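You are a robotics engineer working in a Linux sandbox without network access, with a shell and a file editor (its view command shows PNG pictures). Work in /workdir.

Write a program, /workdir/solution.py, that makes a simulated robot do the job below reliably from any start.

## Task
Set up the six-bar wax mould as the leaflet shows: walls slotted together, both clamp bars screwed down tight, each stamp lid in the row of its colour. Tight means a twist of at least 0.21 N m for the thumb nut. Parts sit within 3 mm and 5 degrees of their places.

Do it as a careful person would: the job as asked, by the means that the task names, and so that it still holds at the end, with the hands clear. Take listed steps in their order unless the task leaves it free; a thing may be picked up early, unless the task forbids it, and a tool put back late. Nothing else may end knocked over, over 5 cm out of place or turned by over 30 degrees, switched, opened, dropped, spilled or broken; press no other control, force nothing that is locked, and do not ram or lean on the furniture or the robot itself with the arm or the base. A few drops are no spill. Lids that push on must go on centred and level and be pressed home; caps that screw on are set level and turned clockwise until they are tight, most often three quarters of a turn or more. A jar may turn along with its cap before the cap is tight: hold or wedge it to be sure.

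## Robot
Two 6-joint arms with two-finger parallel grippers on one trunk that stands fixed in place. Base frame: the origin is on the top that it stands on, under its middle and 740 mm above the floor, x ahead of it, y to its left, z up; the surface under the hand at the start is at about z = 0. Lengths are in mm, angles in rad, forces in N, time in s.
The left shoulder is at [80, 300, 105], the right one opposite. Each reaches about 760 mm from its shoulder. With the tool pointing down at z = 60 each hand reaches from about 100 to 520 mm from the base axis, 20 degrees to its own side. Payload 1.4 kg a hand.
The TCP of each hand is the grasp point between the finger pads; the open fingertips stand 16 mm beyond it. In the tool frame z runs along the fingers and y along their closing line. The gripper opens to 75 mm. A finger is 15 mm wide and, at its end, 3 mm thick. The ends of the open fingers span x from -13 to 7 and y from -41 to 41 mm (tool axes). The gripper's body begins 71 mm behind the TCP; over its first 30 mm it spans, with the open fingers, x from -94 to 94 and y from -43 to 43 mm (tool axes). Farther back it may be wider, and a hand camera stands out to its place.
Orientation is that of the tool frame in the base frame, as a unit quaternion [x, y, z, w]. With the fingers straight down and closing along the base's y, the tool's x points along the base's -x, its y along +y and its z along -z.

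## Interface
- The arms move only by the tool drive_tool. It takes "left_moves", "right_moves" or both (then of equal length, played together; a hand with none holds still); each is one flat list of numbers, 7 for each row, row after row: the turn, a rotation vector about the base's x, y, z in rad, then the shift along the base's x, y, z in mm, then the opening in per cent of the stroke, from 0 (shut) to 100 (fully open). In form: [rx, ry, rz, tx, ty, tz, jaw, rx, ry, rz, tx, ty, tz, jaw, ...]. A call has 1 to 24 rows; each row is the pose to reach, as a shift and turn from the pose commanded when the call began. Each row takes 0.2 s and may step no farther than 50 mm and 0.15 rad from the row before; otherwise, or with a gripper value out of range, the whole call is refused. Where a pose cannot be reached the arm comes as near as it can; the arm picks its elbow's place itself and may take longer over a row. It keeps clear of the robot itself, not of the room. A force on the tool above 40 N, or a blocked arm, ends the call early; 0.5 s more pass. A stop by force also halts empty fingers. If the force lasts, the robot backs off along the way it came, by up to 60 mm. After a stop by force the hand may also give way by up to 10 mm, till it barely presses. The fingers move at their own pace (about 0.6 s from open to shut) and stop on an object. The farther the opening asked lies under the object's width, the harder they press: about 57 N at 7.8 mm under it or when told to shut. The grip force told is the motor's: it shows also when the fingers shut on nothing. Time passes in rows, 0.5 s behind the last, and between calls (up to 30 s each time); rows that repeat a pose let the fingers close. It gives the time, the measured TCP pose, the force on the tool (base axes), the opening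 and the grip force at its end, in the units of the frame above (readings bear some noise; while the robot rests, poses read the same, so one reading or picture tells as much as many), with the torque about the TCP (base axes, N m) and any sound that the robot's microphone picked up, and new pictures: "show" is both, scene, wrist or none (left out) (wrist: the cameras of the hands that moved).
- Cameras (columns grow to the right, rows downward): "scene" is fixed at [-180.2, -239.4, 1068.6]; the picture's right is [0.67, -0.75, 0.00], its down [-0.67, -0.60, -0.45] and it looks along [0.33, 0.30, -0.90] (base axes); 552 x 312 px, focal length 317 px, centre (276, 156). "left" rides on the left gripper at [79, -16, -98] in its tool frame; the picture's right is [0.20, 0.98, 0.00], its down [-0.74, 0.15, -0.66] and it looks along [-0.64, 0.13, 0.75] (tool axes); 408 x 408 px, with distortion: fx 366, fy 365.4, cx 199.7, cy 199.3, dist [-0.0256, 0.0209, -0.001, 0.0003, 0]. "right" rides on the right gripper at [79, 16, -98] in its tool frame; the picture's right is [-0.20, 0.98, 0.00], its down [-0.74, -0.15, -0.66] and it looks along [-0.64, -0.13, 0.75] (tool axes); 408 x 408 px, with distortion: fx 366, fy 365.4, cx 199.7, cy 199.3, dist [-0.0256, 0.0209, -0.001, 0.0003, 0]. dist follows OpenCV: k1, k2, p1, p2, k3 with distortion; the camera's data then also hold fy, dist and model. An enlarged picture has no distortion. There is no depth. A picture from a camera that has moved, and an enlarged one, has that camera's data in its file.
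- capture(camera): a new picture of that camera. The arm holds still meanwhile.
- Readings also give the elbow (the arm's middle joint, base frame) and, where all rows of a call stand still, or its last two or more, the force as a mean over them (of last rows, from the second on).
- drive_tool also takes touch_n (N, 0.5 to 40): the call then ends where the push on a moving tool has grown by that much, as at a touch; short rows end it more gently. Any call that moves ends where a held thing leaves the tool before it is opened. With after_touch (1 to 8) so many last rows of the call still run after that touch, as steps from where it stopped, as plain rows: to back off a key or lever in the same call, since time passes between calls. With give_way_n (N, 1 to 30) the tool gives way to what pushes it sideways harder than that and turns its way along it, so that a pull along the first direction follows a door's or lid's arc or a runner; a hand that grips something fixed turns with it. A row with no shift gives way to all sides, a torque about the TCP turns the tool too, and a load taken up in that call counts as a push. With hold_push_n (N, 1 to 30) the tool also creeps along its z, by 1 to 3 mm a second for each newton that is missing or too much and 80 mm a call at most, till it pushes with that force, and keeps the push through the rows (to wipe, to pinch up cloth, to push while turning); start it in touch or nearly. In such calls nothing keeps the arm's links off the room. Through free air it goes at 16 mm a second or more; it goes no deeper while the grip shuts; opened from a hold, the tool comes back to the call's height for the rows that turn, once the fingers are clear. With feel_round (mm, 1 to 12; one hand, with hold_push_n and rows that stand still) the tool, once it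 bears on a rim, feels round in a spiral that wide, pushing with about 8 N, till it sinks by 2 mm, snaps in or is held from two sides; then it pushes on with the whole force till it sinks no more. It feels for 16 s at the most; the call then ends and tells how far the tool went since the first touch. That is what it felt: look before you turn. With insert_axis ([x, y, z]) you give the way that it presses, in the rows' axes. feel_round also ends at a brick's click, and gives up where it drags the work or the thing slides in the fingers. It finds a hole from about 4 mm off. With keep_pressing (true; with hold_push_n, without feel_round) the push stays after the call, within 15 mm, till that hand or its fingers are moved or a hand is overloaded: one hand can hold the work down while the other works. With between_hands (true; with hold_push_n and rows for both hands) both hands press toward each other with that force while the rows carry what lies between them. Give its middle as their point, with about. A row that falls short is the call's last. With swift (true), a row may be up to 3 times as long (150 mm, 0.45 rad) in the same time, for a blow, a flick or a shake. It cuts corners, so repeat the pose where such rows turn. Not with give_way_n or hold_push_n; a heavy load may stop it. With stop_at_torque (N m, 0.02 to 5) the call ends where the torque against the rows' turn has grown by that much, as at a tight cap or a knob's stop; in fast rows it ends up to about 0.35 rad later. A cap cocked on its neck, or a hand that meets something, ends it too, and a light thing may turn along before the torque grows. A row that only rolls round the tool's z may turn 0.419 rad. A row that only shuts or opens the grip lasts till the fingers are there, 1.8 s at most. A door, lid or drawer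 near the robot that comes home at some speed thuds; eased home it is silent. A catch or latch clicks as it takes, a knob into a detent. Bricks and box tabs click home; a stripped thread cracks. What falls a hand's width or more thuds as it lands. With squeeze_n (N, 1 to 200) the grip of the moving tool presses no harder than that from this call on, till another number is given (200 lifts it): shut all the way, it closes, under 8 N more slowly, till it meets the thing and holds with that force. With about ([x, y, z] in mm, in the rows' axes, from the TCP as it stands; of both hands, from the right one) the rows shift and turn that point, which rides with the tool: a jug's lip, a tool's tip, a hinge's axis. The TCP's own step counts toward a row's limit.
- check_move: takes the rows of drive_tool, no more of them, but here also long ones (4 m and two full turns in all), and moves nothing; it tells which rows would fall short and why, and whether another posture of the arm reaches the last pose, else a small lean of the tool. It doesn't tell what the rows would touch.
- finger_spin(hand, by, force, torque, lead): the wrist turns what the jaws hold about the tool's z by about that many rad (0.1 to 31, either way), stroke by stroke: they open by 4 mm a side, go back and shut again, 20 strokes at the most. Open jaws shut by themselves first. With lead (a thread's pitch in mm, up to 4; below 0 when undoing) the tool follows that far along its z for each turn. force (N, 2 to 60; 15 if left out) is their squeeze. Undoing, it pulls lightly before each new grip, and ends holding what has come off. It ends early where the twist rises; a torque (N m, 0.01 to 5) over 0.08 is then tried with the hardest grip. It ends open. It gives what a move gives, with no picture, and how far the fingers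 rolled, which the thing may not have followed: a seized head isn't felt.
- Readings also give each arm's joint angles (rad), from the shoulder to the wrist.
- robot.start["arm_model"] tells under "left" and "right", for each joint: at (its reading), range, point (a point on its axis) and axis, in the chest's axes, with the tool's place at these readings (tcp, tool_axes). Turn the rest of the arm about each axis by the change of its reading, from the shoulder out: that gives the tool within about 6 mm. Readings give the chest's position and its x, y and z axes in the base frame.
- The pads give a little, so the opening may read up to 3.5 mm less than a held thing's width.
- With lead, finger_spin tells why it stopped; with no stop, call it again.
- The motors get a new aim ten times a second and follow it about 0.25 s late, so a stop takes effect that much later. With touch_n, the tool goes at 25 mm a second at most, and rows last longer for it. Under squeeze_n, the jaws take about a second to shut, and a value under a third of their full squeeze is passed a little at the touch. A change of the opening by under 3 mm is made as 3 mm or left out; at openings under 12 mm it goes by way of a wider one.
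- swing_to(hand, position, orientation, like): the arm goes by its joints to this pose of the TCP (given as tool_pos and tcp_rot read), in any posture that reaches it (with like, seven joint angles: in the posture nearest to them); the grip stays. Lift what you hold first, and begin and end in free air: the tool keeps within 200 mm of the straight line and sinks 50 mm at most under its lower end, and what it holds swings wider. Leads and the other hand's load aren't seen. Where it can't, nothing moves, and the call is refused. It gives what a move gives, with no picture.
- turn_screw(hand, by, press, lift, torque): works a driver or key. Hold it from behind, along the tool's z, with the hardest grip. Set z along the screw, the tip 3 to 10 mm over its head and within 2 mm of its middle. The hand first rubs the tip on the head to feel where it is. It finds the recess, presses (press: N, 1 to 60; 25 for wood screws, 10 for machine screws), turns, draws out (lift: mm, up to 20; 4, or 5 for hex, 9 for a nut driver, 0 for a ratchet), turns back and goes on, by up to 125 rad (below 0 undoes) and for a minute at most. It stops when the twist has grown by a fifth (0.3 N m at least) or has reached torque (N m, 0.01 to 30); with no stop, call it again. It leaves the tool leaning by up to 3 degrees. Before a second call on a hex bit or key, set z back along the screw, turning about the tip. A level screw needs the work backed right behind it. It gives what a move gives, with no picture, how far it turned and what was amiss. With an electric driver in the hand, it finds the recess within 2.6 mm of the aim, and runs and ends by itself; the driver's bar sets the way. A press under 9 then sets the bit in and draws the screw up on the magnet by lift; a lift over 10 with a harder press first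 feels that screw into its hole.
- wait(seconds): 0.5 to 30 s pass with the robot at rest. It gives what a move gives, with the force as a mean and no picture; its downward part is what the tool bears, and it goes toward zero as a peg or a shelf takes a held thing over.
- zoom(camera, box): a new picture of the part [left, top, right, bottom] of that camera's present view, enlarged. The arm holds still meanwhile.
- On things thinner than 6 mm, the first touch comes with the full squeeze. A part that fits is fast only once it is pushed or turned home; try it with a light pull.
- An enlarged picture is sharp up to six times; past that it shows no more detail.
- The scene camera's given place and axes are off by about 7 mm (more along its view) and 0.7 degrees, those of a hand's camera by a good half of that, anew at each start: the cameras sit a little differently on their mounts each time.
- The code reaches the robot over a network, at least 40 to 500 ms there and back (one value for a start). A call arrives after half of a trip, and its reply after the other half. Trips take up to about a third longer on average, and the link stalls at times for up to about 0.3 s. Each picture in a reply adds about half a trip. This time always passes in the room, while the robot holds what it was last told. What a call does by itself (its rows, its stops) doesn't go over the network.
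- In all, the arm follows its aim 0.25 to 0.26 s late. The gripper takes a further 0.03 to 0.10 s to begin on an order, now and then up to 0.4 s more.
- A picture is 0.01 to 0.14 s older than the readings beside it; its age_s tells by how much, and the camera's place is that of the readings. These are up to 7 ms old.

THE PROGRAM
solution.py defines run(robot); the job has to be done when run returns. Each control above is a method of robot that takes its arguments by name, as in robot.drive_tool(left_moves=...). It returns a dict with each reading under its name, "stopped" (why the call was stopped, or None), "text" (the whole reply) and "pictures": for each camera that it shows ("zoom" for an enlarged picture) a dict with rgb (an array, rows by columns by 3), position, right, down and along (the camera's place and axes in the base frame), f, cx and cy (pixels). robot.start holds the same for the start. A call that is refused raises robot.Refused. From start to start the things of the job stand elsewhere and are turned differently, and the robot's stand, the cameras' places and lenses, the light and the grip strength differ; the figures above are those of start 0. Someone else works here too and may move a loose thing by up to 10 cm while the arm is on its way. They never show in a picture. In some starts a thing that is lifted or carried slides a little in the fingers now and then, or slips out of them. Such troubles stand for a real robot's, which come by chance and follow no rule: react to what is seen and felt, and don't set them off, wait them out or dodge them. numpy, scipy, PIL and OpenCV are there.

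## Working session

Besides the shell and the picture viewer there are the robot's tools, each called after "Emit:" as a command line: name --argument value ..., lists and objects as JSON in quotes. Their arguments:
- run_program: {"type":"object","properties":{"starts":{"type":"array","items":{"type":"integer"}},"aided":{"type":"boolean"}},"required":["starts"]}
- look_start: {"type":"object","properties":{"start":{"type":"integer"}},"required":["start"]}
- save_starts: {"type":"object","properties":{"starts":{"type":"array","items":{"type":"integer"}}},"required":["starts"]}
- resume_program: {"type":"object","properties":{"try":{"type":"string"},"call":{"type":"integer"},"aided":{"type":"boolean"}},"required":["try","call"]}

Start 0 reads:
time_s: 0.0
left_tool_pos: [397.2, 294.9, 108.9]
left_tcp_rot: [-0.001, 1.0, -0.003, -0.008]
left_wrist_force: [-0.3, -0.3, -0.1]
left_moment: [-0.03, -0.01, -0.03]
left_opening: 75.0
left_grasp_force: 0.0
left_joint angles: [0.01, 0.442, 0.0, 1.351, 1.365, 1.564, 0.012]
left_elbow: [193.0, 299.1, 344.1]
right_tool_pos: [397.8, -295.6, 119.3]
right_tcp_rot: [0.003, 1.0, 0.004, -0.014]
right_wrist_force: [0.0, 0.4, -1.0]
right_moment: [0.04, 0.04, 0.02]
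right_opening: 75.0
right_grasp_force: 0.2
right_joint angles: [0.007, 0.459, 0.0, 1.286, 1.424, 1.562, 0.012]
right_elbow: [197.1, -299.0, 341.8]
chest position: [0.1, 0.2, 105.1]
chest axes: [[1.0, 0.0, 0.0], [0.0, 1.0, 0.0], [0.0, 0.0, 1.0]]
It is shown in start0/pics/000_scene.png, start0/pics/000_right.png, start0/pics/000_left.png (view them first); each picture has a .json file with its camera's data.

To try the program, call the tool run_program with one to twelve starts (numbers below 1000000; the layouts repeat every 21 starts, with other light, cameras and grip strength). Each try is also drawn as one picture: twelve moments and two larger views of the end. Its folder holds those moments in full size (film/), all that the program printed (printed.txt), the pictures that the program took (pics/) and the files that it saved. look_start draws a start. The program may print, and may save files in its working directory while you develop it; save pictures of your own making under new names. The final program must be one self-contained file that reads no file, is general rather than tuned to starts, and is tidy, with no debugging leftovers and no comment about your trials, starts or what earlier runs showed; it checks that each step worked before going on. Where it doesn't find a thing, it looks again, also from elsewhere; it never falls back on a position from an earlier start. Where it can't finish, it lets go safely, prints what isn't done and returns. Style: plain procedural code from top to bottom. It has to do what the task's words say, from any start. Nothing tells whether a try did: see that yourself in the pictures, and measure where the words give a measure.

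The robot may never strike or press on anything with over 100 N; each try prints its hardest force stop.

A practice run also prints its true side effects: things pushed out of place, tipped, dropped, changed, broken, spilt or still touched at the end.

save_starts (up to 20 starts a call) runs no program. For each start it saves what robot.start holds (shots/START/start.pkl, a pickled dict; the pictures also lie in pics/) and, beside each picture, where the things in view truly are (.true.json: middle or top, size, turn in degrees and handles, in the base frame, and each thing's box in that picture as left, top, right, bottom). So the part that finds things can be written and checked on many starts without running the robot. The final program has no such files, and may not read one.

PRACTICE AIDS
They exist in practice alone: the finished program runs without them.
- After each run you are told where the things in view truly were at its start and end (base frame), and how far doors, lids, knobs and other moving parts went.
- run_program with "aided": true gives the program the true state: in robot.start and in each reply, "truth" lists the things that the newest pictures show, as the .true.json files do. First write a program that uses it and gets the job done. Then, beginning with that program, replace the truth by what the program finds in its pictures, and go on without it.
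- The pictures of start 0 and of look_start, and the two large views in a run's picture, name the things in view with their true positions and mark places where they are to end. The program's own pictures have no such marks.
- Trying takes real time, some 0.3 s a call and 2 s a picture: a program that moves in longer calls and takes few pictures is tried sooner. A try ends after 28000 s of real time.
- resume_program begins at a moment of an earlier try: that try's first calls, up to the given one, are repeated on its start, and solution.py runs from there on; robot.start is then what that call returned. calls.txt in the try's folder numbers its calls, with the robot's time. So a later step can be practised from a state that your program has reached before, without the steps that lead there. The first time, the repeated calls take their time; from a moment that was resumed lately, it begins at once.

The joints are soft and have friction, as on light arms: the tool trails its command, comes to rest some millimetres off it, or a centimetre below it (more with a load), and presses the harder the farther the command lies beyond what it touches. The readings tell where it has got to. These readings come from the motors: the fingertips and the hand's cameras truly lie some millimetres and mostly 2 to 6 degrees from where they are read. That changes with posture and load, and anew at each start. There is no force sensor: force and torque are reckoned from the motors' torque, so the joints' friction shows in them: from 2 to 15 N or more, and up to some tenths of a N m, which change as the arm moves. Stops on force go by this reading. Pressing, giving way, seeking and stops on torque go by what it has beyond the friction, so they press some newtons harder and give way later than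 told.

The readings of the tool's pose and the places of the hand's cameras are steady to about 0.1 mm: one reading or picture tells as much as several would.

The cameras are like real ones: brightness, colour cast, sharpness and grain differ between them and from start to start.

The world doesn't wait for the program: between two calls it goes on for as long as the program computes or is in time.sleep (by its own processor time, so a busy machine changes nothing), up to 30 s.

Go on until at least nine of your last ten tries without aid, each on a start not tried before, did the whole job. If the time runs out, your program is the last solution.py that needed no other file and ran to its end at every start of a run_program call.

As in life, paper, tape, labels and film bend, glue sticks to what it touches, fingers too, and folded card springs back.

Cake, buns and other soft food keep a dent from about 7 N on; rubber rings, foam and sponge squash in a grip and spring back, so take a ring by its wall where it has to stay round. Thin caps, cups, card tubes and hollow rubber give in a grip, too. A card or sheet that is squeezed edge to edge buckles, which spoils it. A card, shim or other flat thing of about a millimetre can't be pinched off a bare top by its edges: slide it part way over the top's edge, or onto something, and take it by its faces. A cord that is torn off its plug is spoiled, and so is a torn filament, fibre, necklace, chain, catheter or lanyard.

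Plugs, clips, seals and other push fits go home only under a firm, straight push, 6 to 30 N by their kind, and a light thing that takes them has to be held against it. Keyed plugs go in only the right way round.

```bash
cd /workdir; ls -laR . | head -50; cat start0/pics/*.json; nproc; free -g; python3 -c "import cv2, scipy, numpy; print(cv2.__version__, scipy.__version__, numpy.__version__)"; pip list 2>/dev/null
```

```text
.:
total 16
drwxr-xr-x  4 agent agent 4096 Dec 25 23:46 .
drwxr-xr-x 22 root  root  4096 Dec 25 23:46 ..
drwxr-xr-x  2 agent agent 4096 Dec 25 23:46 pics
drwxr-xr-x  3 agent agent 4096 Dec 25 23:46 start0

./pics:
total 8
drwxr-xr-x 2 agent agent 4096 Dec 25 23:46 .
drwxr-xr-x 4 agent agent 4096 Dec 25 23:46 ..

./start0:
total 12
drwxr-xr-x 3 agent agent 4096 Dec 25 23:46 .
drwxr-xr-x 4 agent agent 4096 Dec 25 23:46 ..
drwxr-xr-x 2 agent agent 4096 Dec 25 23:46 pics

./start0/pics:
total 680
drwxr-xr-x 2 agent agent   4096 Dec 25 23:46 .
drwxr-xr-x 3 agent agent   4096 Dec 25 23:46 ..
-rw-r--r-- 1 agent agent    274 Jan  1  1970 000_left.json
-rw-r--r-- 1 agent agent 200220 Jan  1  1970 000_left.png
-rw-r--r-- 1 agent agent    274 Jan  1  1970 000_right.json
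-rw-r--r-- 1 agent agent 214871 Jan  1  1970 000_right.png
-rw-r--r-- 1 agent agent    198 Jan  1  1970 000_scene.json
-rw-r--r-- 1 agent agent 257270 Jan  1  1970 000_scene.png
{"position": [320.5, 278.7, 208.1], "right": [-0.2061, 0.9786, -0.0043], "down": [0.7483, 0.1604, 0.6437], "along": [0.6305, 0.1295, -0.7653], "f": 366.0, "cx": 199.7, "cy": 199.3, "fy": 365.4, "dist": [-0.0256, 0.0209, -0.001, 0.0003, 0], "model": "radial", "age_s": 0.085}{"position": [322.3, -280.7, 219.0], "right": [0.207, 0.9783, 0.0008], "down": [0.7567, -0.1606, 0.6337], "along": [0.6201, -0.1306, -0.7735], "f": 366.0, "cx": 199.7, "cy": 199.3, "fy": 365.4, "dist": [-0.0256, 0.0209, -0.001, 0.0003, 0], "model": "radial", "age_s": 0.087}{"position": [-180.2, -239.4, 1068.6], "right": [0.6666, -0.7454, 0.0], "down": [-0.6673, -0.5968, -0.4456], "along": [0.3322, 0.2971, -0.8952], "f": 317.0, "cx": 276.0, "cy": 156.0, "age_s": 0.093}2
               total        used        free      shared  buff/cache   available
Mem:               3           0           3           0           0           3
Swap:              0           0           0
4.12.0 1.16.1 2.3.5
```

View /workdir/start0/pics/000_scene.png

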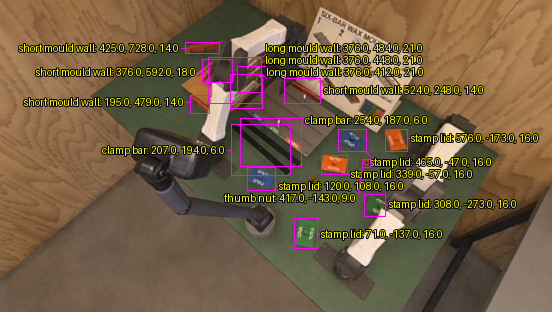

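View /workdir/start0/pics/000_right.png

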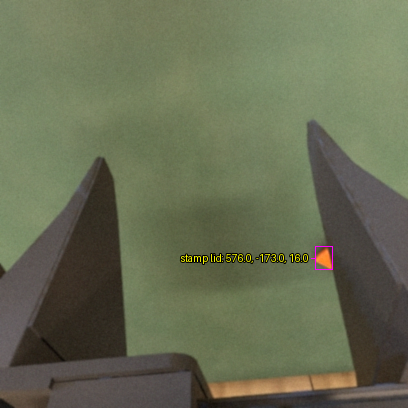

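View /workdir/start0/pics/000_left.png

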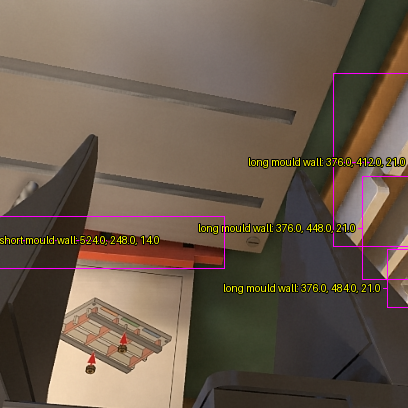

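Emit:
save_starts --starts '[0,1,2,3,4,5,6,7,8,9,10,11,12,13,14,15,16,17,18,19]'

```text
shots/0: start.pkl, pics/000_scene.true.json, pics/000_right.true.json, pics/000_left.true.json
shots/1: start.pkl, pics/000_scene.true.json, pics/000_right.true.json, pics/000_left.true.json
shots/2: start.pkl, pics/000_scene.true.json, pics/000_right.true.json, pics/000_left.true.json
shots/3: start.pkl, pics/000_scene.true.json, pics/000_right.true.json, pics/000_left.true.json
shots/4: start.pkl, pics/000_scene.true.json, pics/000_right.true.json, pics/000_left.true.json
shots/5: start.pkl, pics/000_scene.true.json, pics/000_right.true.json, pics/000_left.true.json
shots/6: start.pkl, pics/000_scene.true.json, pics/000_right.true.json, pics/000_left.true.json
shots/7: start.pkl, pics/000_scene.true.json, pics/000_right.true.json, pics/000_left.true.json
shots/8: start.pkl, pics/000_scene.true.json, pics/000_right.true.json, pics/000_left.true.json
shots/9: start.pkl, pics/000_scene.true.json, pics/000_right.true.json, pics/000_left.true.json
shots/10: start.pkl, pics/000_scene.true.json, pics/000_right.true.json, pics/000_left.true.json
shots/11: start.pkl, pics/000_scene.true.json, pics/000_right.true.json, pics/000_left.true.json
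shots/12: start.pkl, pics/000_scene.true.json, pics/000_right.true.json, pics/000_left.true.json
shots/13: start.pkl, pics/000_scene.true.json, pics/000_right.true.json, pics/000_left.true.json
shots/14: start.pkl, pics/000_scene.true.json, pics/000_right.true.json, pics/000_left.true.json
shots/15: start.pkl, pics/000_scene.true.json, pics/000_right.true.json, pics/000_left.true.json
shots/16: start.pkl, pics/000_scene.true.json, pics/000_right.true.json, pics/000_left.true.json
shots/17: start.pkl, pics/000_scene.true.json, pics/000_right.true.json, pics/000_left.true.json
shots/18: start.pkl, pics/000_scene.true.json, pics/000_right.true.json, pics/000_left.true.json
shots/19: start.pkl, pics/000_scene.true.json, pics/000_right.true.json, pics/000_left.true.json
```

Emit:
look_start --start 1

```text
time_s: 0.0
left_tool_pos: [396.8, 296.0, 112.0]
left_tcp_rot: [-0.001, 1.0, -0.002, -0.008]
left_wrist_force: [0.5, 0.3, -0.7]
left_moment: [0.01, -0.04, 0.02]
left_opening: 75.0
left_grasp_force: 0.0
left_joint angles: [0.009, 0.44, 0.0, 1.34, 1.377, 1.567, 0.01]
left_elbow: [193.0, 299.0, 344.2]
right_tool_pos: [396.8, -295.5, 119.0]
right_tcp_rot: [0.002, 1.0, 0.003, -0.017]
right_wrist_force: [0.6, 0.4, 0.5]
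right_moment: [-0.02, -0.01, 0.0]
right_opening: 75.0
right_grasp_force: 0.1
right_joint angles: [0.009, 0.461, 0.0, 1.286, 1.429, 1.566, 0.012]
right_elbow: [196.7, -299.0, 341.0]
chest position: [0.2, -0.1, 105.0]
chest axes: [[1.0, 0.0, 0.0], [0.0, 1.0, 0.0], [0.0, 0.0, 1.0]]
pictures: runs/002_start1/pics/000_scene.png, runs/002_start1/pics/000_right.png, runs/002_start1/pics/000_left.png
```

```bash
cd /workdir; ls shots/0 shots/0/pics; cat shots/0/pics/000_scene.true.json; echo; cat shots/0/pics/000_left.true.json; python3 -c "
import pickle
d=pickle.load(open('shots/0/start.pkl','rb'))
for k,v in d.items():
    if k=='pictures':
        for c,p in v.items(): print(c,{a:(b if a!='rgb' else b.shape) for a,b in p.items()})
    else: print(k,repr(v))
"
```

```text
shots/0:
pics
start.pkl

shots/0/pics:
000_left.json
000_left.png
000_left.true.json
000_right.json
000_right.png
000_right.true.json
000_scene.json
000_scene.png
000_scene.true.json
{"time_s": 0.0, "things": [{"name": "long mould wall", "centre": [376.0, 412.0, 21.0], "size": [302.0, 8.0, 34.0], "yaw": 0.0, "tilt": 0, "foot_top_z": [4.0, 38.0], "box": [230, 74, 262, 108]}, {"name": "long mould wall", "centre": [376.0, 448.0, 21.0], "size": [302.0, 8.0, 34.0], "yaw": 0.0, "tilt": 0, "foot_top_z": [4.0, 38.0], "box": [237, 66, 261, 92]}, {"name": "long mould wall", "centre": [376.0, 484.0, 21.0], "size": [302.0, 8.0, 34.0], "yaw": 0.0, "tilt": 0, "foot_top_z": [4.0, 38.0], "box": [208, 57, 261, 103]}, {"name": "short mould wall", "centre": [195.0, 479.0, 14.0], "size": [178.0, 8.0, 28.0], "yaw": 90.0, "tilt": 0, "foot_top_z": [0.0, 28.0], "box": [190, 95, 209, 113]}, {"name": "short mould wall", "centre": [524.0, 248.0, 14.0], "size": [178.0, 8.0, 28.0], "yaw": -86.0, "tilt": 0, "foot_top_z": [0.0, 28.0], "box":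 [284, 78, 320, 103]}, {"name": "short mould wall", "centre": [376.0, 592.0, 18.0], "size": [178.0, 8.0, 28.0], "yaw": 0.0, "tilt": 0, "foot_top_z": [4.0, 32.0], "box": [202, 59, 232, 82]}, {"name": "short mould wall", "centre": [425.0, 728.0, 14.0], "size": [178.0, 8.0, 28.0], "yaw": -38.0, "tilt": 0, "foot_top_z": [0.0, 28.0], "box": [185, 42, 219, 53]}, {"name": "clamp bar", "centre": [207.0, 194.0, 6.0], "size": [294.0, 20.0, 12.0], "yaw": -92.0, "tilt": 0, "foot_top_z": [0.0, 12.0], "box": [231, 124, 290, 175]}, {"name": "clamp bar", "centre": [254.0, 187.0, 6.0], "size": [294.0, 20.0, 12.0], "yaw": -90.0, "tilt": 0, "foot_top_z": [0.0, 12.0], "box": [240, 118, 301, 166]}, {"name": "stamp lid", "centre": [465.0, -47.0, 16.0], "size": [87.0, 60.0, 32.0], "yaw": -87.0, "tilt": 0, "foot_top_z": [0.0, 32.0], "box": [338, 129, 366, 151]}, {"name": "stamp lid", "centre": [120.0, 108.0, 16.0], "size": [87.0, 60.0, 32.0], "yaw": -74.0, "tilt": 0, "foot_top_z": [0.0, 32.0], "box": [247, 167, 275, 190]}, {"name": "stamp lid", "centre": [308.0, -273.0, 16.0], "size": [87.0, 60.0, 32.0], "yaw": 102.0, "tilt": 0, "foot_top_z": [0.0, 32.0], "box": [364, 194, 385, 216]}, {"name": "stamp lid", "centre": [71.0, -137.0, 16.0], "size": [87.0, 60.0, 32.0], "yaw": -152.0, "tilt": 0, "foot_top_z": [0.0, 32.0], "box": [294, 218, 317, 248]}, {"name": "stamp lid", "centre": [339.0, -57.0, 16.0], "size": [87.0, 60.0, 32.0], "yaw": -62.0, "tilt": 0, "foot_top_z": [0.0, 32.0], "box": [321, 155, 347, 174]}, {"name": "stamp lid", "centre": [576.0, -173.0, 16.0], "size": [87.0, 60.0, 32.0], "yaw": -131.0, "tilt": 0, "foot_top_z": [0.0, 32.0], "box": [385, 129, 407, 151]}, {"name": "thumb nut", "centre": [417.0, -143.0, 9.0], "size": [28.0, 28.0, 17.0], "yaw": 167.0, "tilt": 0, "foot_top_z": [0.0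, 17.0], "box": [362, 159, 370, 167]}]}
{"time_s": 0.0, "things": [{"name": "long mould wall", "centre": [376.0, 412.0, 21.0], "size": [302.0, 8.0, 34.0], "yaw": 0.0, "tilt": 0, "foot_top_z": [4.0, 38.0], "box": [333, 73, 411, 246]}, {"name": "long mould wall", "centre": [376.0, 448.0, 21.0], "size": [302.0, 8.0, 34.0], "yaw": 0.0, "tilt": 0, "foot_top_z": [4.0, 38.0], "box": [362, 176, 411, 279]}, {"name": "long mould wall", "centre": [376.0, 484.0, 21.0], "size": [302.0, 8.0, 34.0], "yaw": 0.0, "tilt": 0, "foot_top_z": [4.0, 38.0], "box": [387, 249, 411, 307]}, {"name": "short mould wall", "centre": [195.0, 479.0, 14.0], "size": [178.0, 8.0, 28.0], "yaw": 90.0, "tilt": 0, "foot_top_z": [0.0, 28.0]}, {"name": "short mould wall", "centre": [524.0, 248.0, 14.0], "size": [178.0, 8.0, 28.0], "yaw": -86.0, "tilt": 0, "foot_top_z": [0.0, 28.0], "box": [-11, 216, 224, 268]}, {"name": "short mould wall", "centre": [376.0, 592.0, 18.0], "size": [178.0, 8.0, 28.0], "yaw": 0.0, "tilt": 0, "foot_top_z": [4.0, 32.0]}, {"name": "short mould wall", "centre": [425.0, 728.0, 14.0], "size": [178.0, 8.0, 28.0], "yaw": -38.0, "tilt": 0, "foot_top_z": [0.0, 28.0]}, {"name": "clamp bar", "centre": [207.0, 194.0, 6.0], "size": [294.0, 20.0, 12.0], "yaw": -92.0, "tilt": 0, "foot_top_z": [0.0, 12.0]}, {"name": "clamp bar", "centre": [254.0, 187.0, 6.0], "size": [294.0, 20.0, 12.0], "yaw": -90.0, "tilt": 0, "foot_top_z": [0.0, 12.0]}, {"name": "stamp lid", "centre": [465.0, -47.0, 16.0], "size": [87.0, 60.0, 32.0], "yaw": -87.0, "tilt": 0, "foot_top_z": [0.0, 32.0]}, {"name": "stamp lid", "centre": [120.0, 108.0, 16.0], "size": [87.0, 60.0, 32.0], "yaw": -74.0, "tilt": 0, "foot_top_z": [0.0, 32.0]}, {"name": "stamp lid", "centre": [308.0, -273.0, 16.0], "size": [87.0, 60.0, 32.0], "yaw": 102.0,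 "tilt": 0, "foot_top_z": [0.0, 32.0]}, {"name": "stamp lid", "centre": [71.0, -137.0, 16.0], "size": [87.0, 60.0, 32.0], "yaw": -152.0, "tilt": 0, "foot_top_z": [0.0, 32.0]}, {"name": "stamp lid", "centre": [339.0, -57.0, 16.0], "size": [87.0, 60.0, 32.0], "yaw": -62.0, "tilt": 0, "foot_top_z": [0.0, 32.0]}, {"name": "stamp lid", "centre": [576.0, -173.0, 16.0], "size": [87.0, 60.0, 32.0], "yaw": -131.0, "tilt": 0, "foot_top_z": [0.0, 32.0]}, {"name": "thumb nut", "centre": [417.0, -143.0, 9.0], "size": [28.0, 28.0, 17.0], "yaw": 167.0, "tilt": 0, "foot_top_z": [0.0, 17.0]}]}stopped None
text 'time_s: 0.0\nleft_tool_pos: [397.2, 294.9, 108.9]\nleft_tcp_rot: [-0.001, 1.0, -0.003, -0.008]\nleft_wrist_force: [-0.3, -0.3, -0.1]\nleft_moment: [-0.03, -0.01, -0.03]\nleft_opening: 75.0\nleft_grasp_force: 0.0\nleft_joint angles: [0.01, 0.442, 0.0, 1.351, 1.365, 1.564, 0.012]\nleft_elbow: [193.0, 299.1, 344.1]\nright_tool_pos: [397.8, -295.6, 119.3]\nright_tcp_rot: [0.003, 1.0, 0.004, -0.014]\nright_wrist_force: [0.0, 0.4, -1.0]\nright_moment: [0.04, 0.04, 0.02]\nright_opening: 75.0\nright_grasp_force: 0.2\nright_joint angles: [0.007, 0.459, 0.0, 1.286, 1.424, 1.562, 0.012]\nright_elbow: [197.1, -299.0, 341.8]\nchest position: [0.1, 0.2, 105.1]\nchest axes: [[1.0, 0.0, 0.0], [0.0, 1.0, 0.0], [0.0, 0.0, 1.0]]'
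time_s 0.0
left_tool_pos [397.2, 294.9, 108.9]
left_tcp_rot [-0.001, 1.0, -0.003, -0.008]
left_wrist_force [-0.3, -0.3, -0.1]
left_moment [-0.03, -0.01, -0.03]
left_opening 75.0
left_grasp_force 0.0
left_joint angles [0.01, 0.442, 0.0, 1.351, 1.365, 1.564, 0.012]
left_elbow [193.0, 299.1, 344.1]
right_tool_pos [397.8, -295.6, 119.3]
right_tcp_rot [0.003, 1.0, 0.004, -0.014]
right_wrist_force [0.0, 0.4, -1.0]
right_moment [0.04, 0.04, 0.02]
right_opening 75.0
right_grasp_force 0.2
right_joint angles [0.007, 0.459, 0.0, 1.286, 1.424, 1.562, 0.012]
right_elbow [197.1, -299.0, 341.8]
chest position [0.1, 0.2, 105.1]
chest axes [[1.0, 0.0, 0.0], [0.0, 1.0, 0.0], [0.0, 0.0, 1.0]]
scene {'position': array([-180.2, -239.4, 1068.6]), 'right': array([ 0.6666, -0.7454,  0.    ]), 'down': array([-0.6673, -0.5968, -0.4456]), 'along': array([ 0.3322,  0.2971, -0.8952]), 'f': 317.0, 'cx': 276.0, 'cy': 156.0, 'age_s': 0.093, 'rgb': (312, 552, 3)}
right {'position': array([ 322.3, -280.7,  219. ]), 'right': array([2.070e-01, 9.783e-01, 8.000e-04]), 'down': array([ 0.7567, -0.1606,  0.6337]), 'along': array([ 0.6201, -0.1306, -0.7735]), 'f': 366.0, 'cx': 199.7, 'cy': 199.3, 'fy': 365.4, 'dist': array([-0.0256,  0.0209, -0.001 ,  0.0003,  0.    ]), 'model': 'radial', 'age_s': 0.087, 'rgb': (408, 408, 3)}
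left {'position': array([320.5, 278.7, 208.1]), 'right': array([-0.2061,  0.9786, -0.0043]), 'down': array([0.7483, 0.1604, 0.6437]), 'along': array([ 0.6305,  0.1295, -0.7653]), 'f': 366.0, 'cx': 199.7, 'cy': 199.3, 'fy': 365.4, 'dist': array([-0.0256,  0.0209, -0.001 ,  0.0003,  0.    ]), 'model': 'radial', 'age_s': 0.085, 'rgb': (408, 408, 3)}
arm_model {'left': {'at': [0.0096, 0.4407, 0.0, 1.35071, 1.36502, 1.56364, 0.01204], 'range': [[-2.58309, 3.01942], [-1.53589, 2.05949], [0.0, 0.0], [0.03491, 3.05433], [-1.53589, 1.53589], [0.03491, 3.10669], [-2.05949, 2.05949]], 'point': [[60.0, 300.0, -40.9], [80.0, 299.8, 0.0], [80.0, 299.8, 0.0], [192.6, 298.7, 238.8], [444.8, 296.3, 243.7], [483.2, 295.9, 169.1], [443.2, 296.1, 134.4]], 'axis': [[0.0, 0.0, -1.0], [0.0096, 1.0, 0.0], [0.0, 0.0, 0.0], [0.0096, 1.0, 0.0], [0.0096, 1.0, 0.0], [0.9998, -0.0096, -0.0149], [0.015, 0.007, 0.9999]], 'slides': [False, False, False, False, False, False, False], 'tcp': [397.2, 295.0, 4.1], 'tool_axes': [[-0.9999, -0.0025, 0.015], [-0.0026, 1.0, -0.0069], [-0.015, -0.007, -0.9999]]}, 'right': {'at': [0.00785, 0.45955, 0.0, 1.28543, 1.42489, 1.56277, 0.01239], 'range': [[-2.58309, 3.01942], [-1.53589, 2.05949], [0.0, 0.0], [0.03491, 3.05433], [-1.53589, 1.53589], [0.03491, 3.10669], [-2.05949, 2.05949]], 'point': [[60.0, -300.0, -40.9], [80.0, -299.8, 0.0], [80.0, -299.8, 0.0], [197.1, -298.9, 236.6], [448.8, -296.9, 253.3], [486.2, -296.7, 178.2], [445.7, -296.7, 144.0]], 'axis': [[0.0, 0.0, 1.0], [-0.0078, 1.0, 0.0], [0.0, 0.0, 0.0], [-0.0078, 1.0, 0.0], [-0.0078, 1.0, 0.0], [-0.9996, -0.0078, 0.0284], [-0.0284, 0.0079, -0.9996]], 'slides': [False, False, False, False, False, False, False], 'tcp': [398.0, -295.5, 14.3], 'tool_axes': [[-0.9996, 0.0046, 0.0285], [0.0048, 1.0, 0.0077],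 [-0.0284, 0.0079, -0.9996]]}}
```

View /workdir/runs/002_start1/pics/000_scene.png

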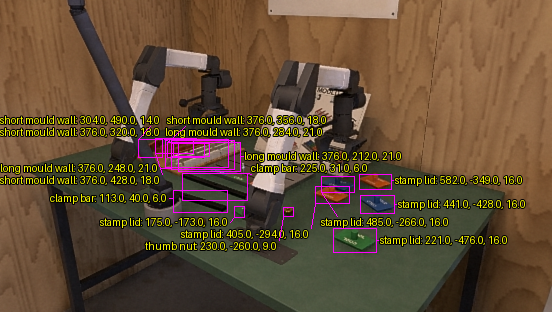

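Emit:
save_starts --starts '[20,21,22,23,24,25,26,27,28,29,30,31,32,33,34,35,36,37,38,39]'

```text
shots/20: start.pkl, pics/000_scene.true.json, pics/000_right.true.json, pics/000_left.true.json
shots/21: start.pkl, pics/000_scene.true.json, pics/000_right.true.json, pics/000_left.true.json
shots/22: start.pkl, pics/000_scene.true.json, pics/000_right.true.json, pics/000_left.true.json
shots/23: start.pkl, pics/000_scene.true.json, pics/000_right.true.json, pics/000_left.true.json
shots/24: start.pkl, pics/000_scene.true.json, pics/000_right.true.json, pics/000_left.true.json
shots/25: start.pkl, pics/000_scene.true.json, pics/000_right.true.json, pics/000_left.true.json
shots/26: start.pkl, pics/000_scene.true.json, pics/000_right.true.json, pics/000_left.true.json
shots/27: start.pkl, pics/000_scene.true.json, pics/000_right.true.json, pics/000_left.true.json
shots/28: start.pkl, pics/000_scene.true.json, pics/000_right.true.json, pics/000_left.true.json
shots/29: start.pkl, pics/000_scene.true.json, pics/000_right.true.json, pics/000_left.true.json
shots/30: start.pkl, pics/000_scene.true.json, pics/000_right.true.json, pics/000_left.true.json
shots/31: start.pkl, pics/000_scene.true.json, pics/000_right.true.json, pics/000_left.true.json
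shots/32: start.pkl, pics/000_scene.true.json, pics/000_right.true.json, pics/000_left.true.json
shots/33: start.pkl, pics/000_scene.true.json, pics/000_right.true.json, pics/000_left.true.json
shots/34: start.pkl, pics/000_scene.true.json, pics/000_right.true.json, pics/000_left.true.json
shots/35: start.pkl, pics/000_scene.true.json, pics/000_right.true.json, pics/000_left.true.json
shots/36: start.pkl, pics/000_scene.true.json, pics/000_right.true.json, pics/000_left.true.json
shots/37: start.pkl, pics/000_scene.true.json, pics/000_right.true.json, pics/000_left.true.json
shots/38: start.pkl, pics/000_scene.true.json, pics/000_right.true.json, pics/000_left.true.json
shots/39: start.pkl, pics/000_scene.true.json, pics/000_right.true.json, pics/000_left.true.json
```

```bash
cd /workdir; mkdir -p tmp; cat > tmp/mont.py <<'E'
import pickle, numpy as np, cv2
for k,rng in enumerate([range(0,9),range(9,18),range(18,27)]):
    ims=[]
    for s in rng:
        d=pickle.load(open(f'shots/{s}/start.pkl','rb'))
        p=d['pictures']['scene']
        im=p['rgb'][:,:,::-1].copy()
        print(s,im.shape,p['position'],p['along'],p['f'],d['left_tool_pos'],d['right_tool_pos'], d['pictures']['left']['f'], d['pictures']['left']['rgb'].shape)
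        im=cv2.resize(im,(552,312))
        cv2.putText(im,str(s),(5,20),0,0.7,(255,255,255),2)
        ims.append(im)
    cv2.imwrite(f'tmp/m{k}.png',np.vstack([np.hstack(ims[i*3:i*3+3]) for i in range(3)]))
E
python3 tmp/mont.py
```

```text
0 (312, 552, 3) [-180.2 -239.4 1068.6] [ 0.3322  0.2971 -0.8952] 317.0 [397.2, 294.9, 108.9] [397.8, -295.6, 119.3] 366.0 (408, 408, 3)
1 (312, 552, 3) [-637.5 -913.3  579.4] [ 0.7288  0.5941 -0.3405] 428.6 [396.8, 296.0, 112.0] [396.8, -295.5, 119.0] 366.0 (408, 408, 3)
2 (312, 552, 3) [-162.3 -581.3 1175.2] [ 0.404   0.4768 -0.7807] 428.6 [199.3, 626.6, 110.2] [397.4, -294.6, 119.4] 366.0 (408, 408, 3)
3 (312, 552, 3) [ -51.8 -371.3  976.8] [ 0.3807  0.4705 -0.7961] 310.3 [158.7, 536.1, 119.9] [398.2, -295.8, 119.4] 366.0 (408, 408, 3)
4 (312, 552, 3) [ -92.6 -722.6 1230.7] [ 0.2935  0.4862 -0.8231] 428.6 [395.0, 298.3, 113.0] [396.8, -295.0, 119.2] 366.0 (408, 408, 3)
5 (312, 552, 3) [ -431.6 -1202.   1229.5] [ 0.4427  0.6222 -0.6457] 428.6 [397.7, 295.0, 110.6] [397.1, -295.5, 119.0] 366.0 (408, 408, 3)
6 (312, 552, 3) [ -98.6 -989.3 1056.5] [ 0.3664  0.6305 -0.6843] 428.6 [396.5, 295.3, 112.6] [398.0, -295.6, 119.4] 366.0 (408, 408, 3)
7 (312, 552, 3) [  43.8 -229.5 1198.1] [ 0.2505  0.19   -0.9493] 274.8 [395.8, 295.4, 112.9] [398.2, -295.1, 119.1] 366.0 (408, 408, 3)
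8 (312, 552, 3) [-296.2 -347.9  674.3] [ 0.6382  0.497  -0.588 ] 372.7 [398.6, 294.6, 113.4] [397.4, -295.4, 119.0] 366.0 (408, 408, 3)
9 (312, 552, 3) [-346.9 -715.8 1123.8] [ 0.4719  0.4518 -0.7571] 428.6 [397.7, 295.6, 114.8] [397.0, -294.6, 120.6] 366.0 (408, 408, 3)
10 (312, 552, 3) [111.5 759.7 991.9] [ 0.1486 -0.453  -0.879 ] 287.5 [189.6, 629.6, 109.8] [396.4, -295.7, 119.6] 366.0 (408, 408, 3)
11 (312, 552, 3) [-204.5  195.  1517.6] [ 0.3597 -0.0854 -0.9291] 428.6 [396.9, 294.6, 112.1] [398.3, -295.3, 119.5] 366.0 (408, 408, 3)
12 (312, 552, 3) [ -41.  -644.1  937.3] [ 0.3626  0.4735 -0.8027] 355.3 [397.1, 295.3, 107.5] [399.1, -295.0, 118.5] 366.0 (408, 408, 3)
13 (312, 552, 3) [-261.  -589.2  706.1] [ 0.5405  0.6004 -0.5894] 397.0 [396.2, 295.5, 112.6] [396.8, -296.0, 119.3] 366.0 (408, 408, 3)
14 (312, 552, 3) [ 29.2 586.3 933.2] [ 0.2433 -0.4928 -0.8354] 281.7 [396.4, 294.9, 113.2] [398.1, -295.0, 119.0] 366.0 (408, 408, 3)
15 (312, 552, 3) [-175.7 -483.9  744.4] [ 0.4564  0.5975 -0.6593] 361.4 [398.6, 295.0, 112.0] [397.0, -295.8, 118.7] 366.0 (408, 408, 3)
16 (312, 552, 3) [-155.   581.9  818. ] [ 0.4386 -0.5422 -0.7166] 285.7 [396.4, 295.1, 112.5] [398.3, -294.4, 119.1] 366.0 (408, 408, 3)
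17 (312, 552, 3) [ -399.  -1175.7   519.3] [ 0.5331  0.7863 -0.3122] 428.6 [396.7, 295.5, 112.9] [396.9, -295.7, 119.1] 366.0 (408, 408, 3)
18 (312, 552, 3) [-287.8 -365.4 1279. ] [ 0.4257  0.3977 -0.8128] 428.6 [397.9, 294.9, 107.3] [396.3, -294.8, 119.1] 366.0 (408, 408, 3)
19 (312, 552, 3) [-356.4 -508.  1124. ] [ 0.4868  0.4458 -0.7512] 428.6 [189.9, 628.3, 110.1] [397.2, -295.4, 119.1] 366.0 (408, 408, 3)
20 (312, 552, 3) [-141.6 -645.4 1299.1] [ 0.3472  0.4216 -0.8377] 428.6 [398.2, 294.8, 109.0] [398.5, -295.7, 127.1] 366.0 (408, 408, 3)
21 (312, 552, 3) [  -8.2 -977.6  905.9] [ 0.1864  0.7801 -0.5973] 428.6 [397.8, 295.3, 112.1] [397.9, -295.6, 119.7] 366.0 (408, 408, 3)
22 (312, 552, 3) [-170.5  626.7  838.2] [ 0.463  -0.5125 -0.7232] 320.3 [397.0, 296.3, 112.1] [396.7, -295.7, 119.1] 366.0 (408, 408, 3)
23 (312, 552, 3) [-224.3 -442.5  708.3] [ 0.5989  0.5204 -0.6086] 381.7 [199.5, 626.3, 110.1] [397.5, -295.0, 119.9] 366.0 (408, 408, 3)
24 (312, 552, 3) [ -30.9 -329.4 1013.9] [ 0.3725  0.4072 -0.8339] 297.5 [158.9, 536.2, 119.8] [397.9, -296.0, 119.0] 366.0 (408, 408, 3)
25 (312, 552, 3) [-326.4 -805.1 1009.3] [ 0.4662  0.562  -0.6832] 428.6 [395.1, 298.3, 112.7] [396.8, -295.2, 119.4] 366.0 (408, 408, 3)
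26 (312, 552, 3) [  40.3 -162.8 1171.1] [ 0.2623  0.1367 -0.9553] 415.2 [397.7, 294.9, 110.7] [397.1, -295.6, 118.9] 366.0 (408, 408, 3)
```

View /workdir/tmp/m0.png

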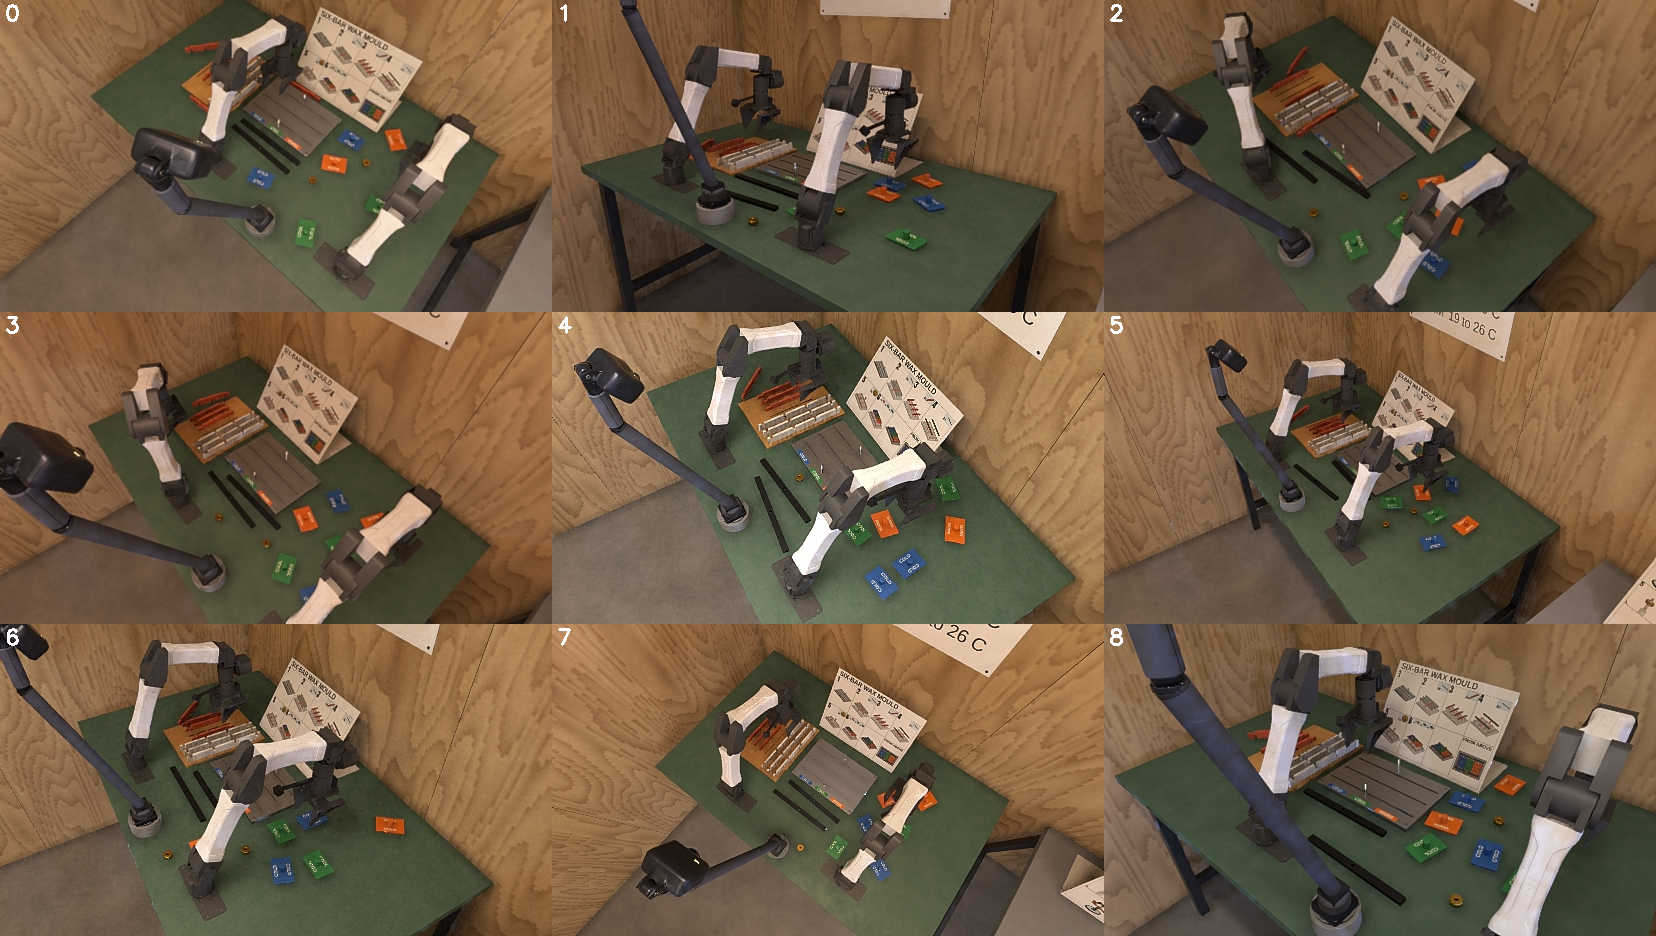

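View /workdir/tmp/m1.png

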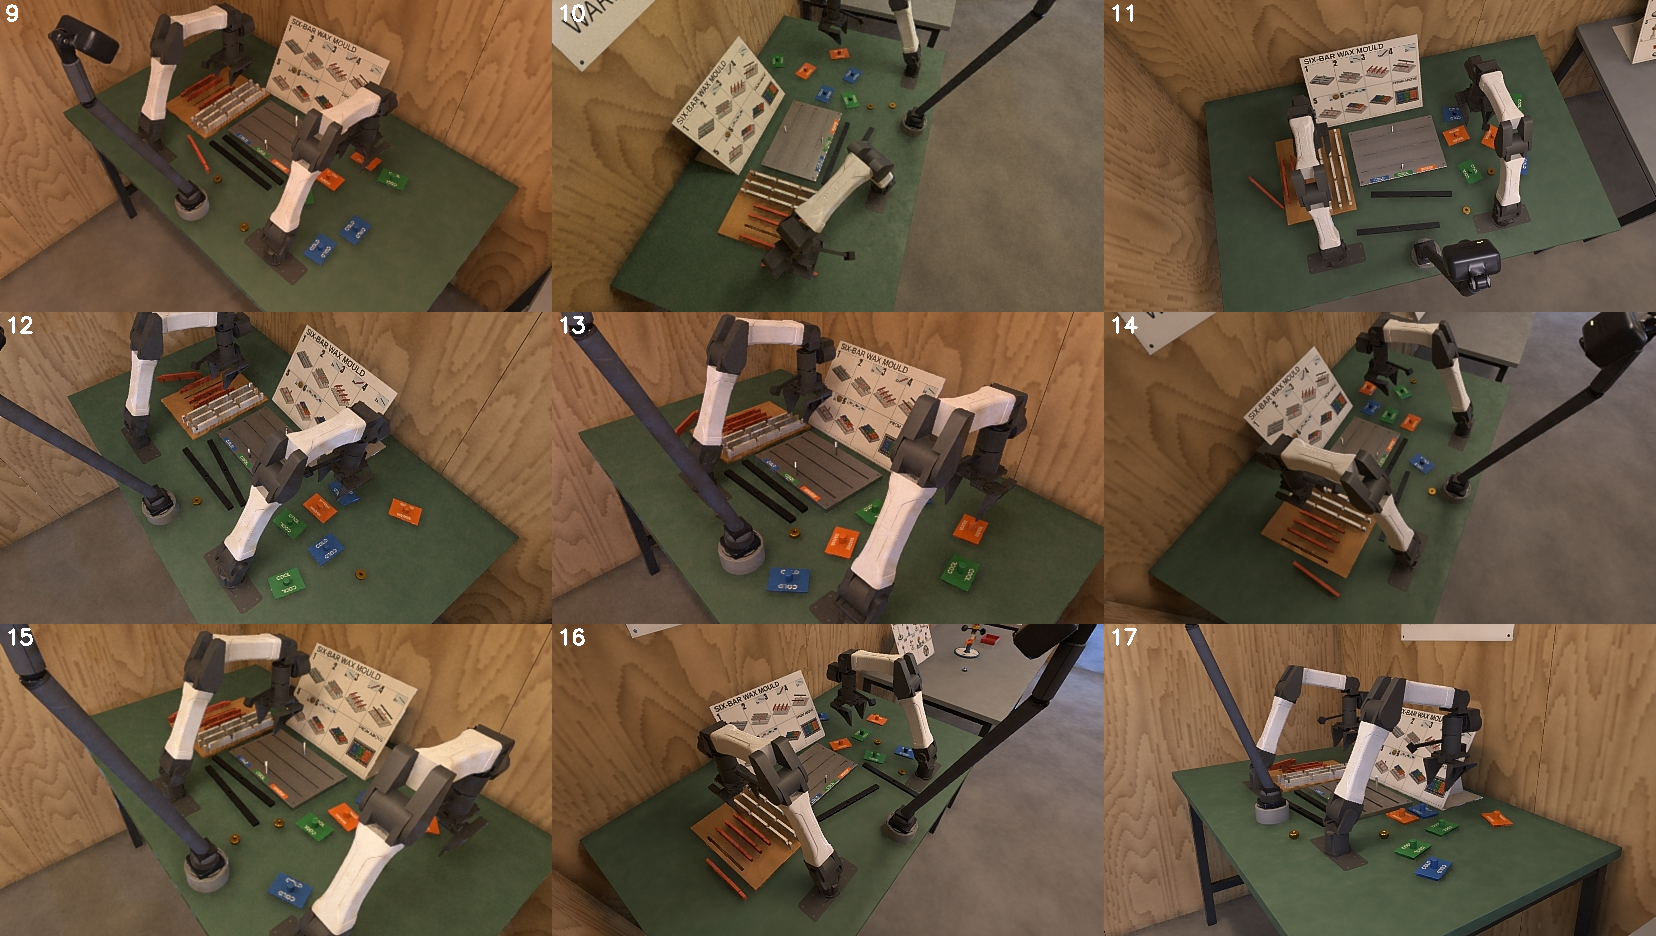

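```bash
cd /workdir; cat > tmp/lst.py <<'E'
import json,glob
for s in range(21):
    T={}
    for c in ['scene','left','right']:
        for t in json.load(open(f'shots/{s}/pics/000_{c}.true.json'))['things']:
            T[(t['name'],tuple(t['centre']))]=t
    print('---',s)
    for n in ['long mould wall','short mould wall','clamp bar','stamp lid','thumb nut']:
        print(' ',n[:11],' '.join('(%d,%d,%d|%d%s)'%(*t['centre'],t['yaw'],'' if t['tilt']==0 else ' t%d'%t['tilt']) for k,t in T.items() if k[0]==n))
    for k,t in T.items():
        if k[0] not in ['long mould wall','short mould wall','clamp bar','stamp lid','thumb nut']: print('  ',t)
E
python3 tmp/lst.py
```

```text
--- 0
  long mould  (376,412,21|0) (376,448,21|0) (376,484,21|0)
  short mould (195,479,14|90) (524,248,14|-86) (376,592,18|0) (425,728,14|-38)
  clamp bar (207,194,6|-92) (254,187,6|-90)
  stamp lid (465,-47,16|-87) (120,108,16|-74) (308,-273,16|102) (71,-137,16|-152) (339,-57,16|-62) (576,-173,16|-131)
  thumb nut (417,-143,9|167)
--- 1
  long mould  (376,212,21|0) (376,248,21|0) (376,284,21|0)
  short mould (376,320,18|0) (376,356,18|0) (304,490,14|-155) (376,428,18|0)
  clamp bar (113,40,6|97) (225,31,6|-88)
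  stamp lid (485,-266,16|-89) (441,-428,16|63) (221,-476,16|85) (175,-173,16|-11) (405,-294,16|-95) (582,-349,16|72)
  thumb nut (230,-260,9|-27)
--- 2
  long mould  (376,412,21|0) (376,448,21|0) (376,484,21|0)
  short mould (376,520,18|0) (334,374,14|-178) (468,714,14|32) (376,628,18|0)
  clamp bar (162,313,6|98) (251,155,6|101)
  stamp lid (621,-146,16|83) (281,-281,16|-79) (141,-92,16|75) (296,-135,16|2) (468,-89,16|-26) (405,-217,16|-66)
  thumb nut (365,-62,9|174)
--- 3
  long mould  (376,412,21|0) (376,448,21|0) (376,484,21|0)
  short mould (437,698,14|168) (376,556,18|0) (376,592,18|0) (376,628,18|0)
  clamp bar (206,195,6|-91) (261,136,6|-87)
  stamp lid (501,-60,16|-110) (197,-259,16|-112) (374,-191,16|-105) (193,-129,16|-148) (362,-41,16|-111) (540,-205,16|159)
  thumb nut (199,-28,9|-54)
--- 4
  long mould  (376,212,21|0) (376,248,21|0) (376,284,21|0)
  short mould (305,520,14|-139) (376,356,18|0) (376,392,18|0) (376,428,18|0)
  clamp bar (185,13,6|-86) (106,-43,6|-98)
  stamp lid (383,-412,16|4) (278,-417,16|-84) (654,-266,16|-112) (306,-240,16|95) (397,-265,16|-102) (575,-396,16|48)
  thumb nut (250,24,9|171)
--- 5
  long mould  (376,212,21|0) (376,248,21|0) (376,284,21|0)
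  short mould (376,320,18|0) (376,356,18|0) (376,392,18|0) (309,551,14|-154)
  clamp bar (134,58,6|98) (262,-17,6|-91)
  stamp lid (598,-287,16|47) (324,-483,16|160) (422,-386,16|-2) (323,-230,16|146) (461,-257,16|-120) (482,-492,16|-176)
  thumb nut (234,-316,9|-130)
--- 6
  long mould  (376,212,21|0) (376,248,21|0) (376,284,21|0)
  short mould (376,320,18|0) (347,509,14|-138) (376,392,18|0) (376,428,18|0)
  clamp bar (165,72,6|-91) (228,6,6|-90)
  stamp lid (466,-245,16|-1) (283,-368,16|67) (384,-402,16|-93) (356,-240,16|86) (129,-172,16|-5) (667,-392,16|141)
  thumb nut (224,-252,9|108)
--- 7
  long mould  (376,212,21|0) (376,248,21|0) (376,284,21|0)
  short mould (484,503,14|173) (376,356,18|0) (376,392,18|0) (376,428,18|0)
  clamp bar (177,27,6|-90) (245,2,6|-93)
  stamp lid (303,-252,16|63) (187,-395,16|67) (375,-374,16|-76) (148,-203,16|2) (460,-259,16|-30) (549,-398,16|-26)
  thumb nut (53,-81,9|24)
--- 8
  long mould  (376,412,21|0) (376,448,21|0) (376,484,21|0)
  short mould (397,707,14|140) (376,556,18|0) (376,592,18|0) (376,628,18|0)
  clamp bar (119,65,6|89) (248,220,6|-90)
  stamp lid (494,-27,16|-82) (347,-161,16|-166) (315,-261,16|-2) (274,-35,16|-16) (378,-22,16|102) (646,-90,16|-5)
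  thumb nut (183,-169,9|4)
--- 9
  long mould  (376,212,21|0) (376,248,21|0) (376,284,21|0)
  short mould (376,320,18|0) (147,155,14|73) (376,392,18|0) (376,428,18|0)
  clamp bar (215,22,6|-90) (262,8,6|-91)
  stamp lid (283,-416,16|-177) (162,-383,16|-173) (520,-389,16|-75) (257,-214,16|-41) (379,-235,16|-88) (529,-273,16|91)
  thumb nut (58,-173,9|-145)
--- 10
  long mould  (376,412,21|0) (376,448,21|0) (376,484,21|0)
  short mould (376,520,18|0) (376,556,18|0) (266,676,14|-170) (376,628,18|0)
  clamp bar (184,205,6|-102) (258,216,6|-91)
  stamp lid (396,-46,16|-94) (313,-191,16|-103) (673,-166,16|-63) (280,-50,16|-58) (524,-147,16|76) (412,-304,16|-150)
  thumb nut (189,-38,9|-159)
--- 11
  long mould  (376,212,21|0) (376,248,21|0) (376,284,21|0)
  short mould (346,503,14|-144) (376,356,18|0) (376,392,18|0) (376,428,18|0)
  clamp bar (109,67,6|-98) (221,-10,6|-103)
  stamp lid (498,-257,16|-98) (244,-432,16|156) (486,-500,16|-20) (254,-243,16|14) (407,-236,16|-82) (368,-369,16|-42)
  thumb nut (116,-184,9|134)
--- 12
  long mould  (376,212,21|0) (376,248,21|0) (376,284,21|0)
  short mould (376,320,18|0) (376,356,18|0) (330,518,14|-29) (376,428,18|0)
  clamp bar (169,25,6|-90) (231,8,6|-100)
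  stamp lid (483,-283,16|-101) (314,-395,16|179) (165,-404,16|-16) (281,-271,16|-81) (386,-284,16|-85) (582,-448,16|118)
  thumb nut (338,-506,9|119)
--- 13
  long mould  (326,362,21|0) (326,398,21|0) (326,434,21|0)
  short mould (326,470,18|0) (326,506,18|0) (326,542,18|0) (170,633,14|-143)
  clamp bar (148,162,6|-86) (205,172,6|-90)
  stamp lid (458,-129,16|146) (37,-125,16|135) (333,-358,16|-166) (336,-100,16|179) (199,-122,16|-151) (467,-300,16|15)
  thumb nut (130,-25,9|-113)
--- 14
  long mould  (376,212,21|0) (376,248,21|0) (376,284,21|0)
  short mould (376,320,18|0) (376,356,18|0) (376,392,18|0) (291,487,14|173)
  clamp bar (178,141,6|95) (261,-6,6|-90)
  stamp lid (476,-250,16|-95) (156,-64,16|161) (380,-244,16|-88) (389,-409,16|-35) (277,-247,16|-94) (545,-364,16|-90)
  thumb nut (76,40,9|-178)
--- 15
  long mould  (376,412,21|0) (376,448,21|0) (376,484,21|0)
  short mould (376,520,18|0) (376,556,18|0) (305,681,14|10) (376,628,18|0)
  clamp bar (189,199,6|-93) (250,231,6|-86)
  stamp lid (495,-83,16|-72) (125,-156,16|-67) (297,-49,16|-85) (391,-76,16|-96) (534,-216,16|-47)
  thumb nut (228,15,9|-102) (104,42,9|-152)
--- 16
  long mould  (376,212,21|0) (376,248,21|0) (376,284,21|0)
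  short mould (376,320,18|0) (376,356,18|0) (376,392,18|0) (303,477,14|0)
  clamp bar (204,20,6|-105) (130,-180,6|177)
  stamp lid (640,-332,16|50) (181,-368,16|-168) (399,-349,16|-87) (267,-256,16|-162) (429,-229,16|61) (410,-496,16|8)
  thumb nut (309,-345,9|154)
--- 17
  long mould  (276,212,21|0) (276,248,21|0) (276,284,21|0)
  short mould (276,320,18|0) (276,356,18|0) (276,392,18|0) (212,485,14|21)
  clamp bar (87,-3,6|-83) (156,19,6|-87)
  stamp lid (398,-229,16|-91) (200,-515,16|-153) (366,-356,16|-167) (219,-411,16|-161) (320,-229,16|-86) (540,-401,16|68)
  thumb nut (-2,-168,9|110)
--- 18
  long mould  (376,512,21|0) (376,548,21|0) (376,584,21|0)
  short mould (376,620,18|0) (464,842,14|131) (376,692,18|0) (376,728,18|0)
  clamp bar (126,467,6|-175) (254,237,6|95)
  stamp lid (511,-16,16|6) (231,-161,16|-156) (353,-154,16|-73) (230,-13,16|-38) (134,126,16|-109) (644,-59,16|139)
  thumb nut (339,25,9|130)
--- 19
  long mould  (376,412,21|0) (376,448,21|0) (376,484,21|0)
  short mould (376,520,18|0) (376,556,18|0) (376,592,18|0) (325,710,14|179)
  clamp bar (176,311,6|94) (265,182,6|-90)
  stamp lid (528,-67,16|-91) (217,-51,16|87) (395,-146,16|-78) (400,-19,16|-14) (78,-140,16|-139) (559,-186,16|59)
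  thumb nut (290,-90,9|88)
--- 20
  long mould  (376,212,21|0) (376,248,21|0) (376,284,21|0)
  short mould (376,320,18|0) (376,356,18|0) (415,508,14|-141) (376,428,18|0)
  clamp bar (198,11,6|-91) (247,4,6|-89)
  stamp lid (475,-258,16|-91) (362,-360,16|-4) (203,-288,16|19) (309,-245,16|-80) (393,-250,16|-90) (501,-428,16|-179)
  thumb nut (128,-68,9|-81)
```

```bash
cd /workdir; cat > solution.py <<'E'
import numpy as np, json
def run(robot):
    print(json.dumps(robot.start.get('truth'))[:3000])
    for box in ([190,30,330,125],[190,30,260,85],[255,30,325,85],[190,70,260,125],[255,65,325,120],[240,110,345,190],[130,120,260,230],[330,90,430,220],[245,180,360,240]):
        r=robot.zoom(camera='scene',box=box)
        p=r['pictures']['zoom']
        print(box,p['rgb'].shape,{k:v for k,v in p.items() if k!='rgb'}, r.get('time_s'))
    print(r['text'])
    print([k for k in dir(robot) if not k.startswith('_')])
E
```

```text
(no output)
```

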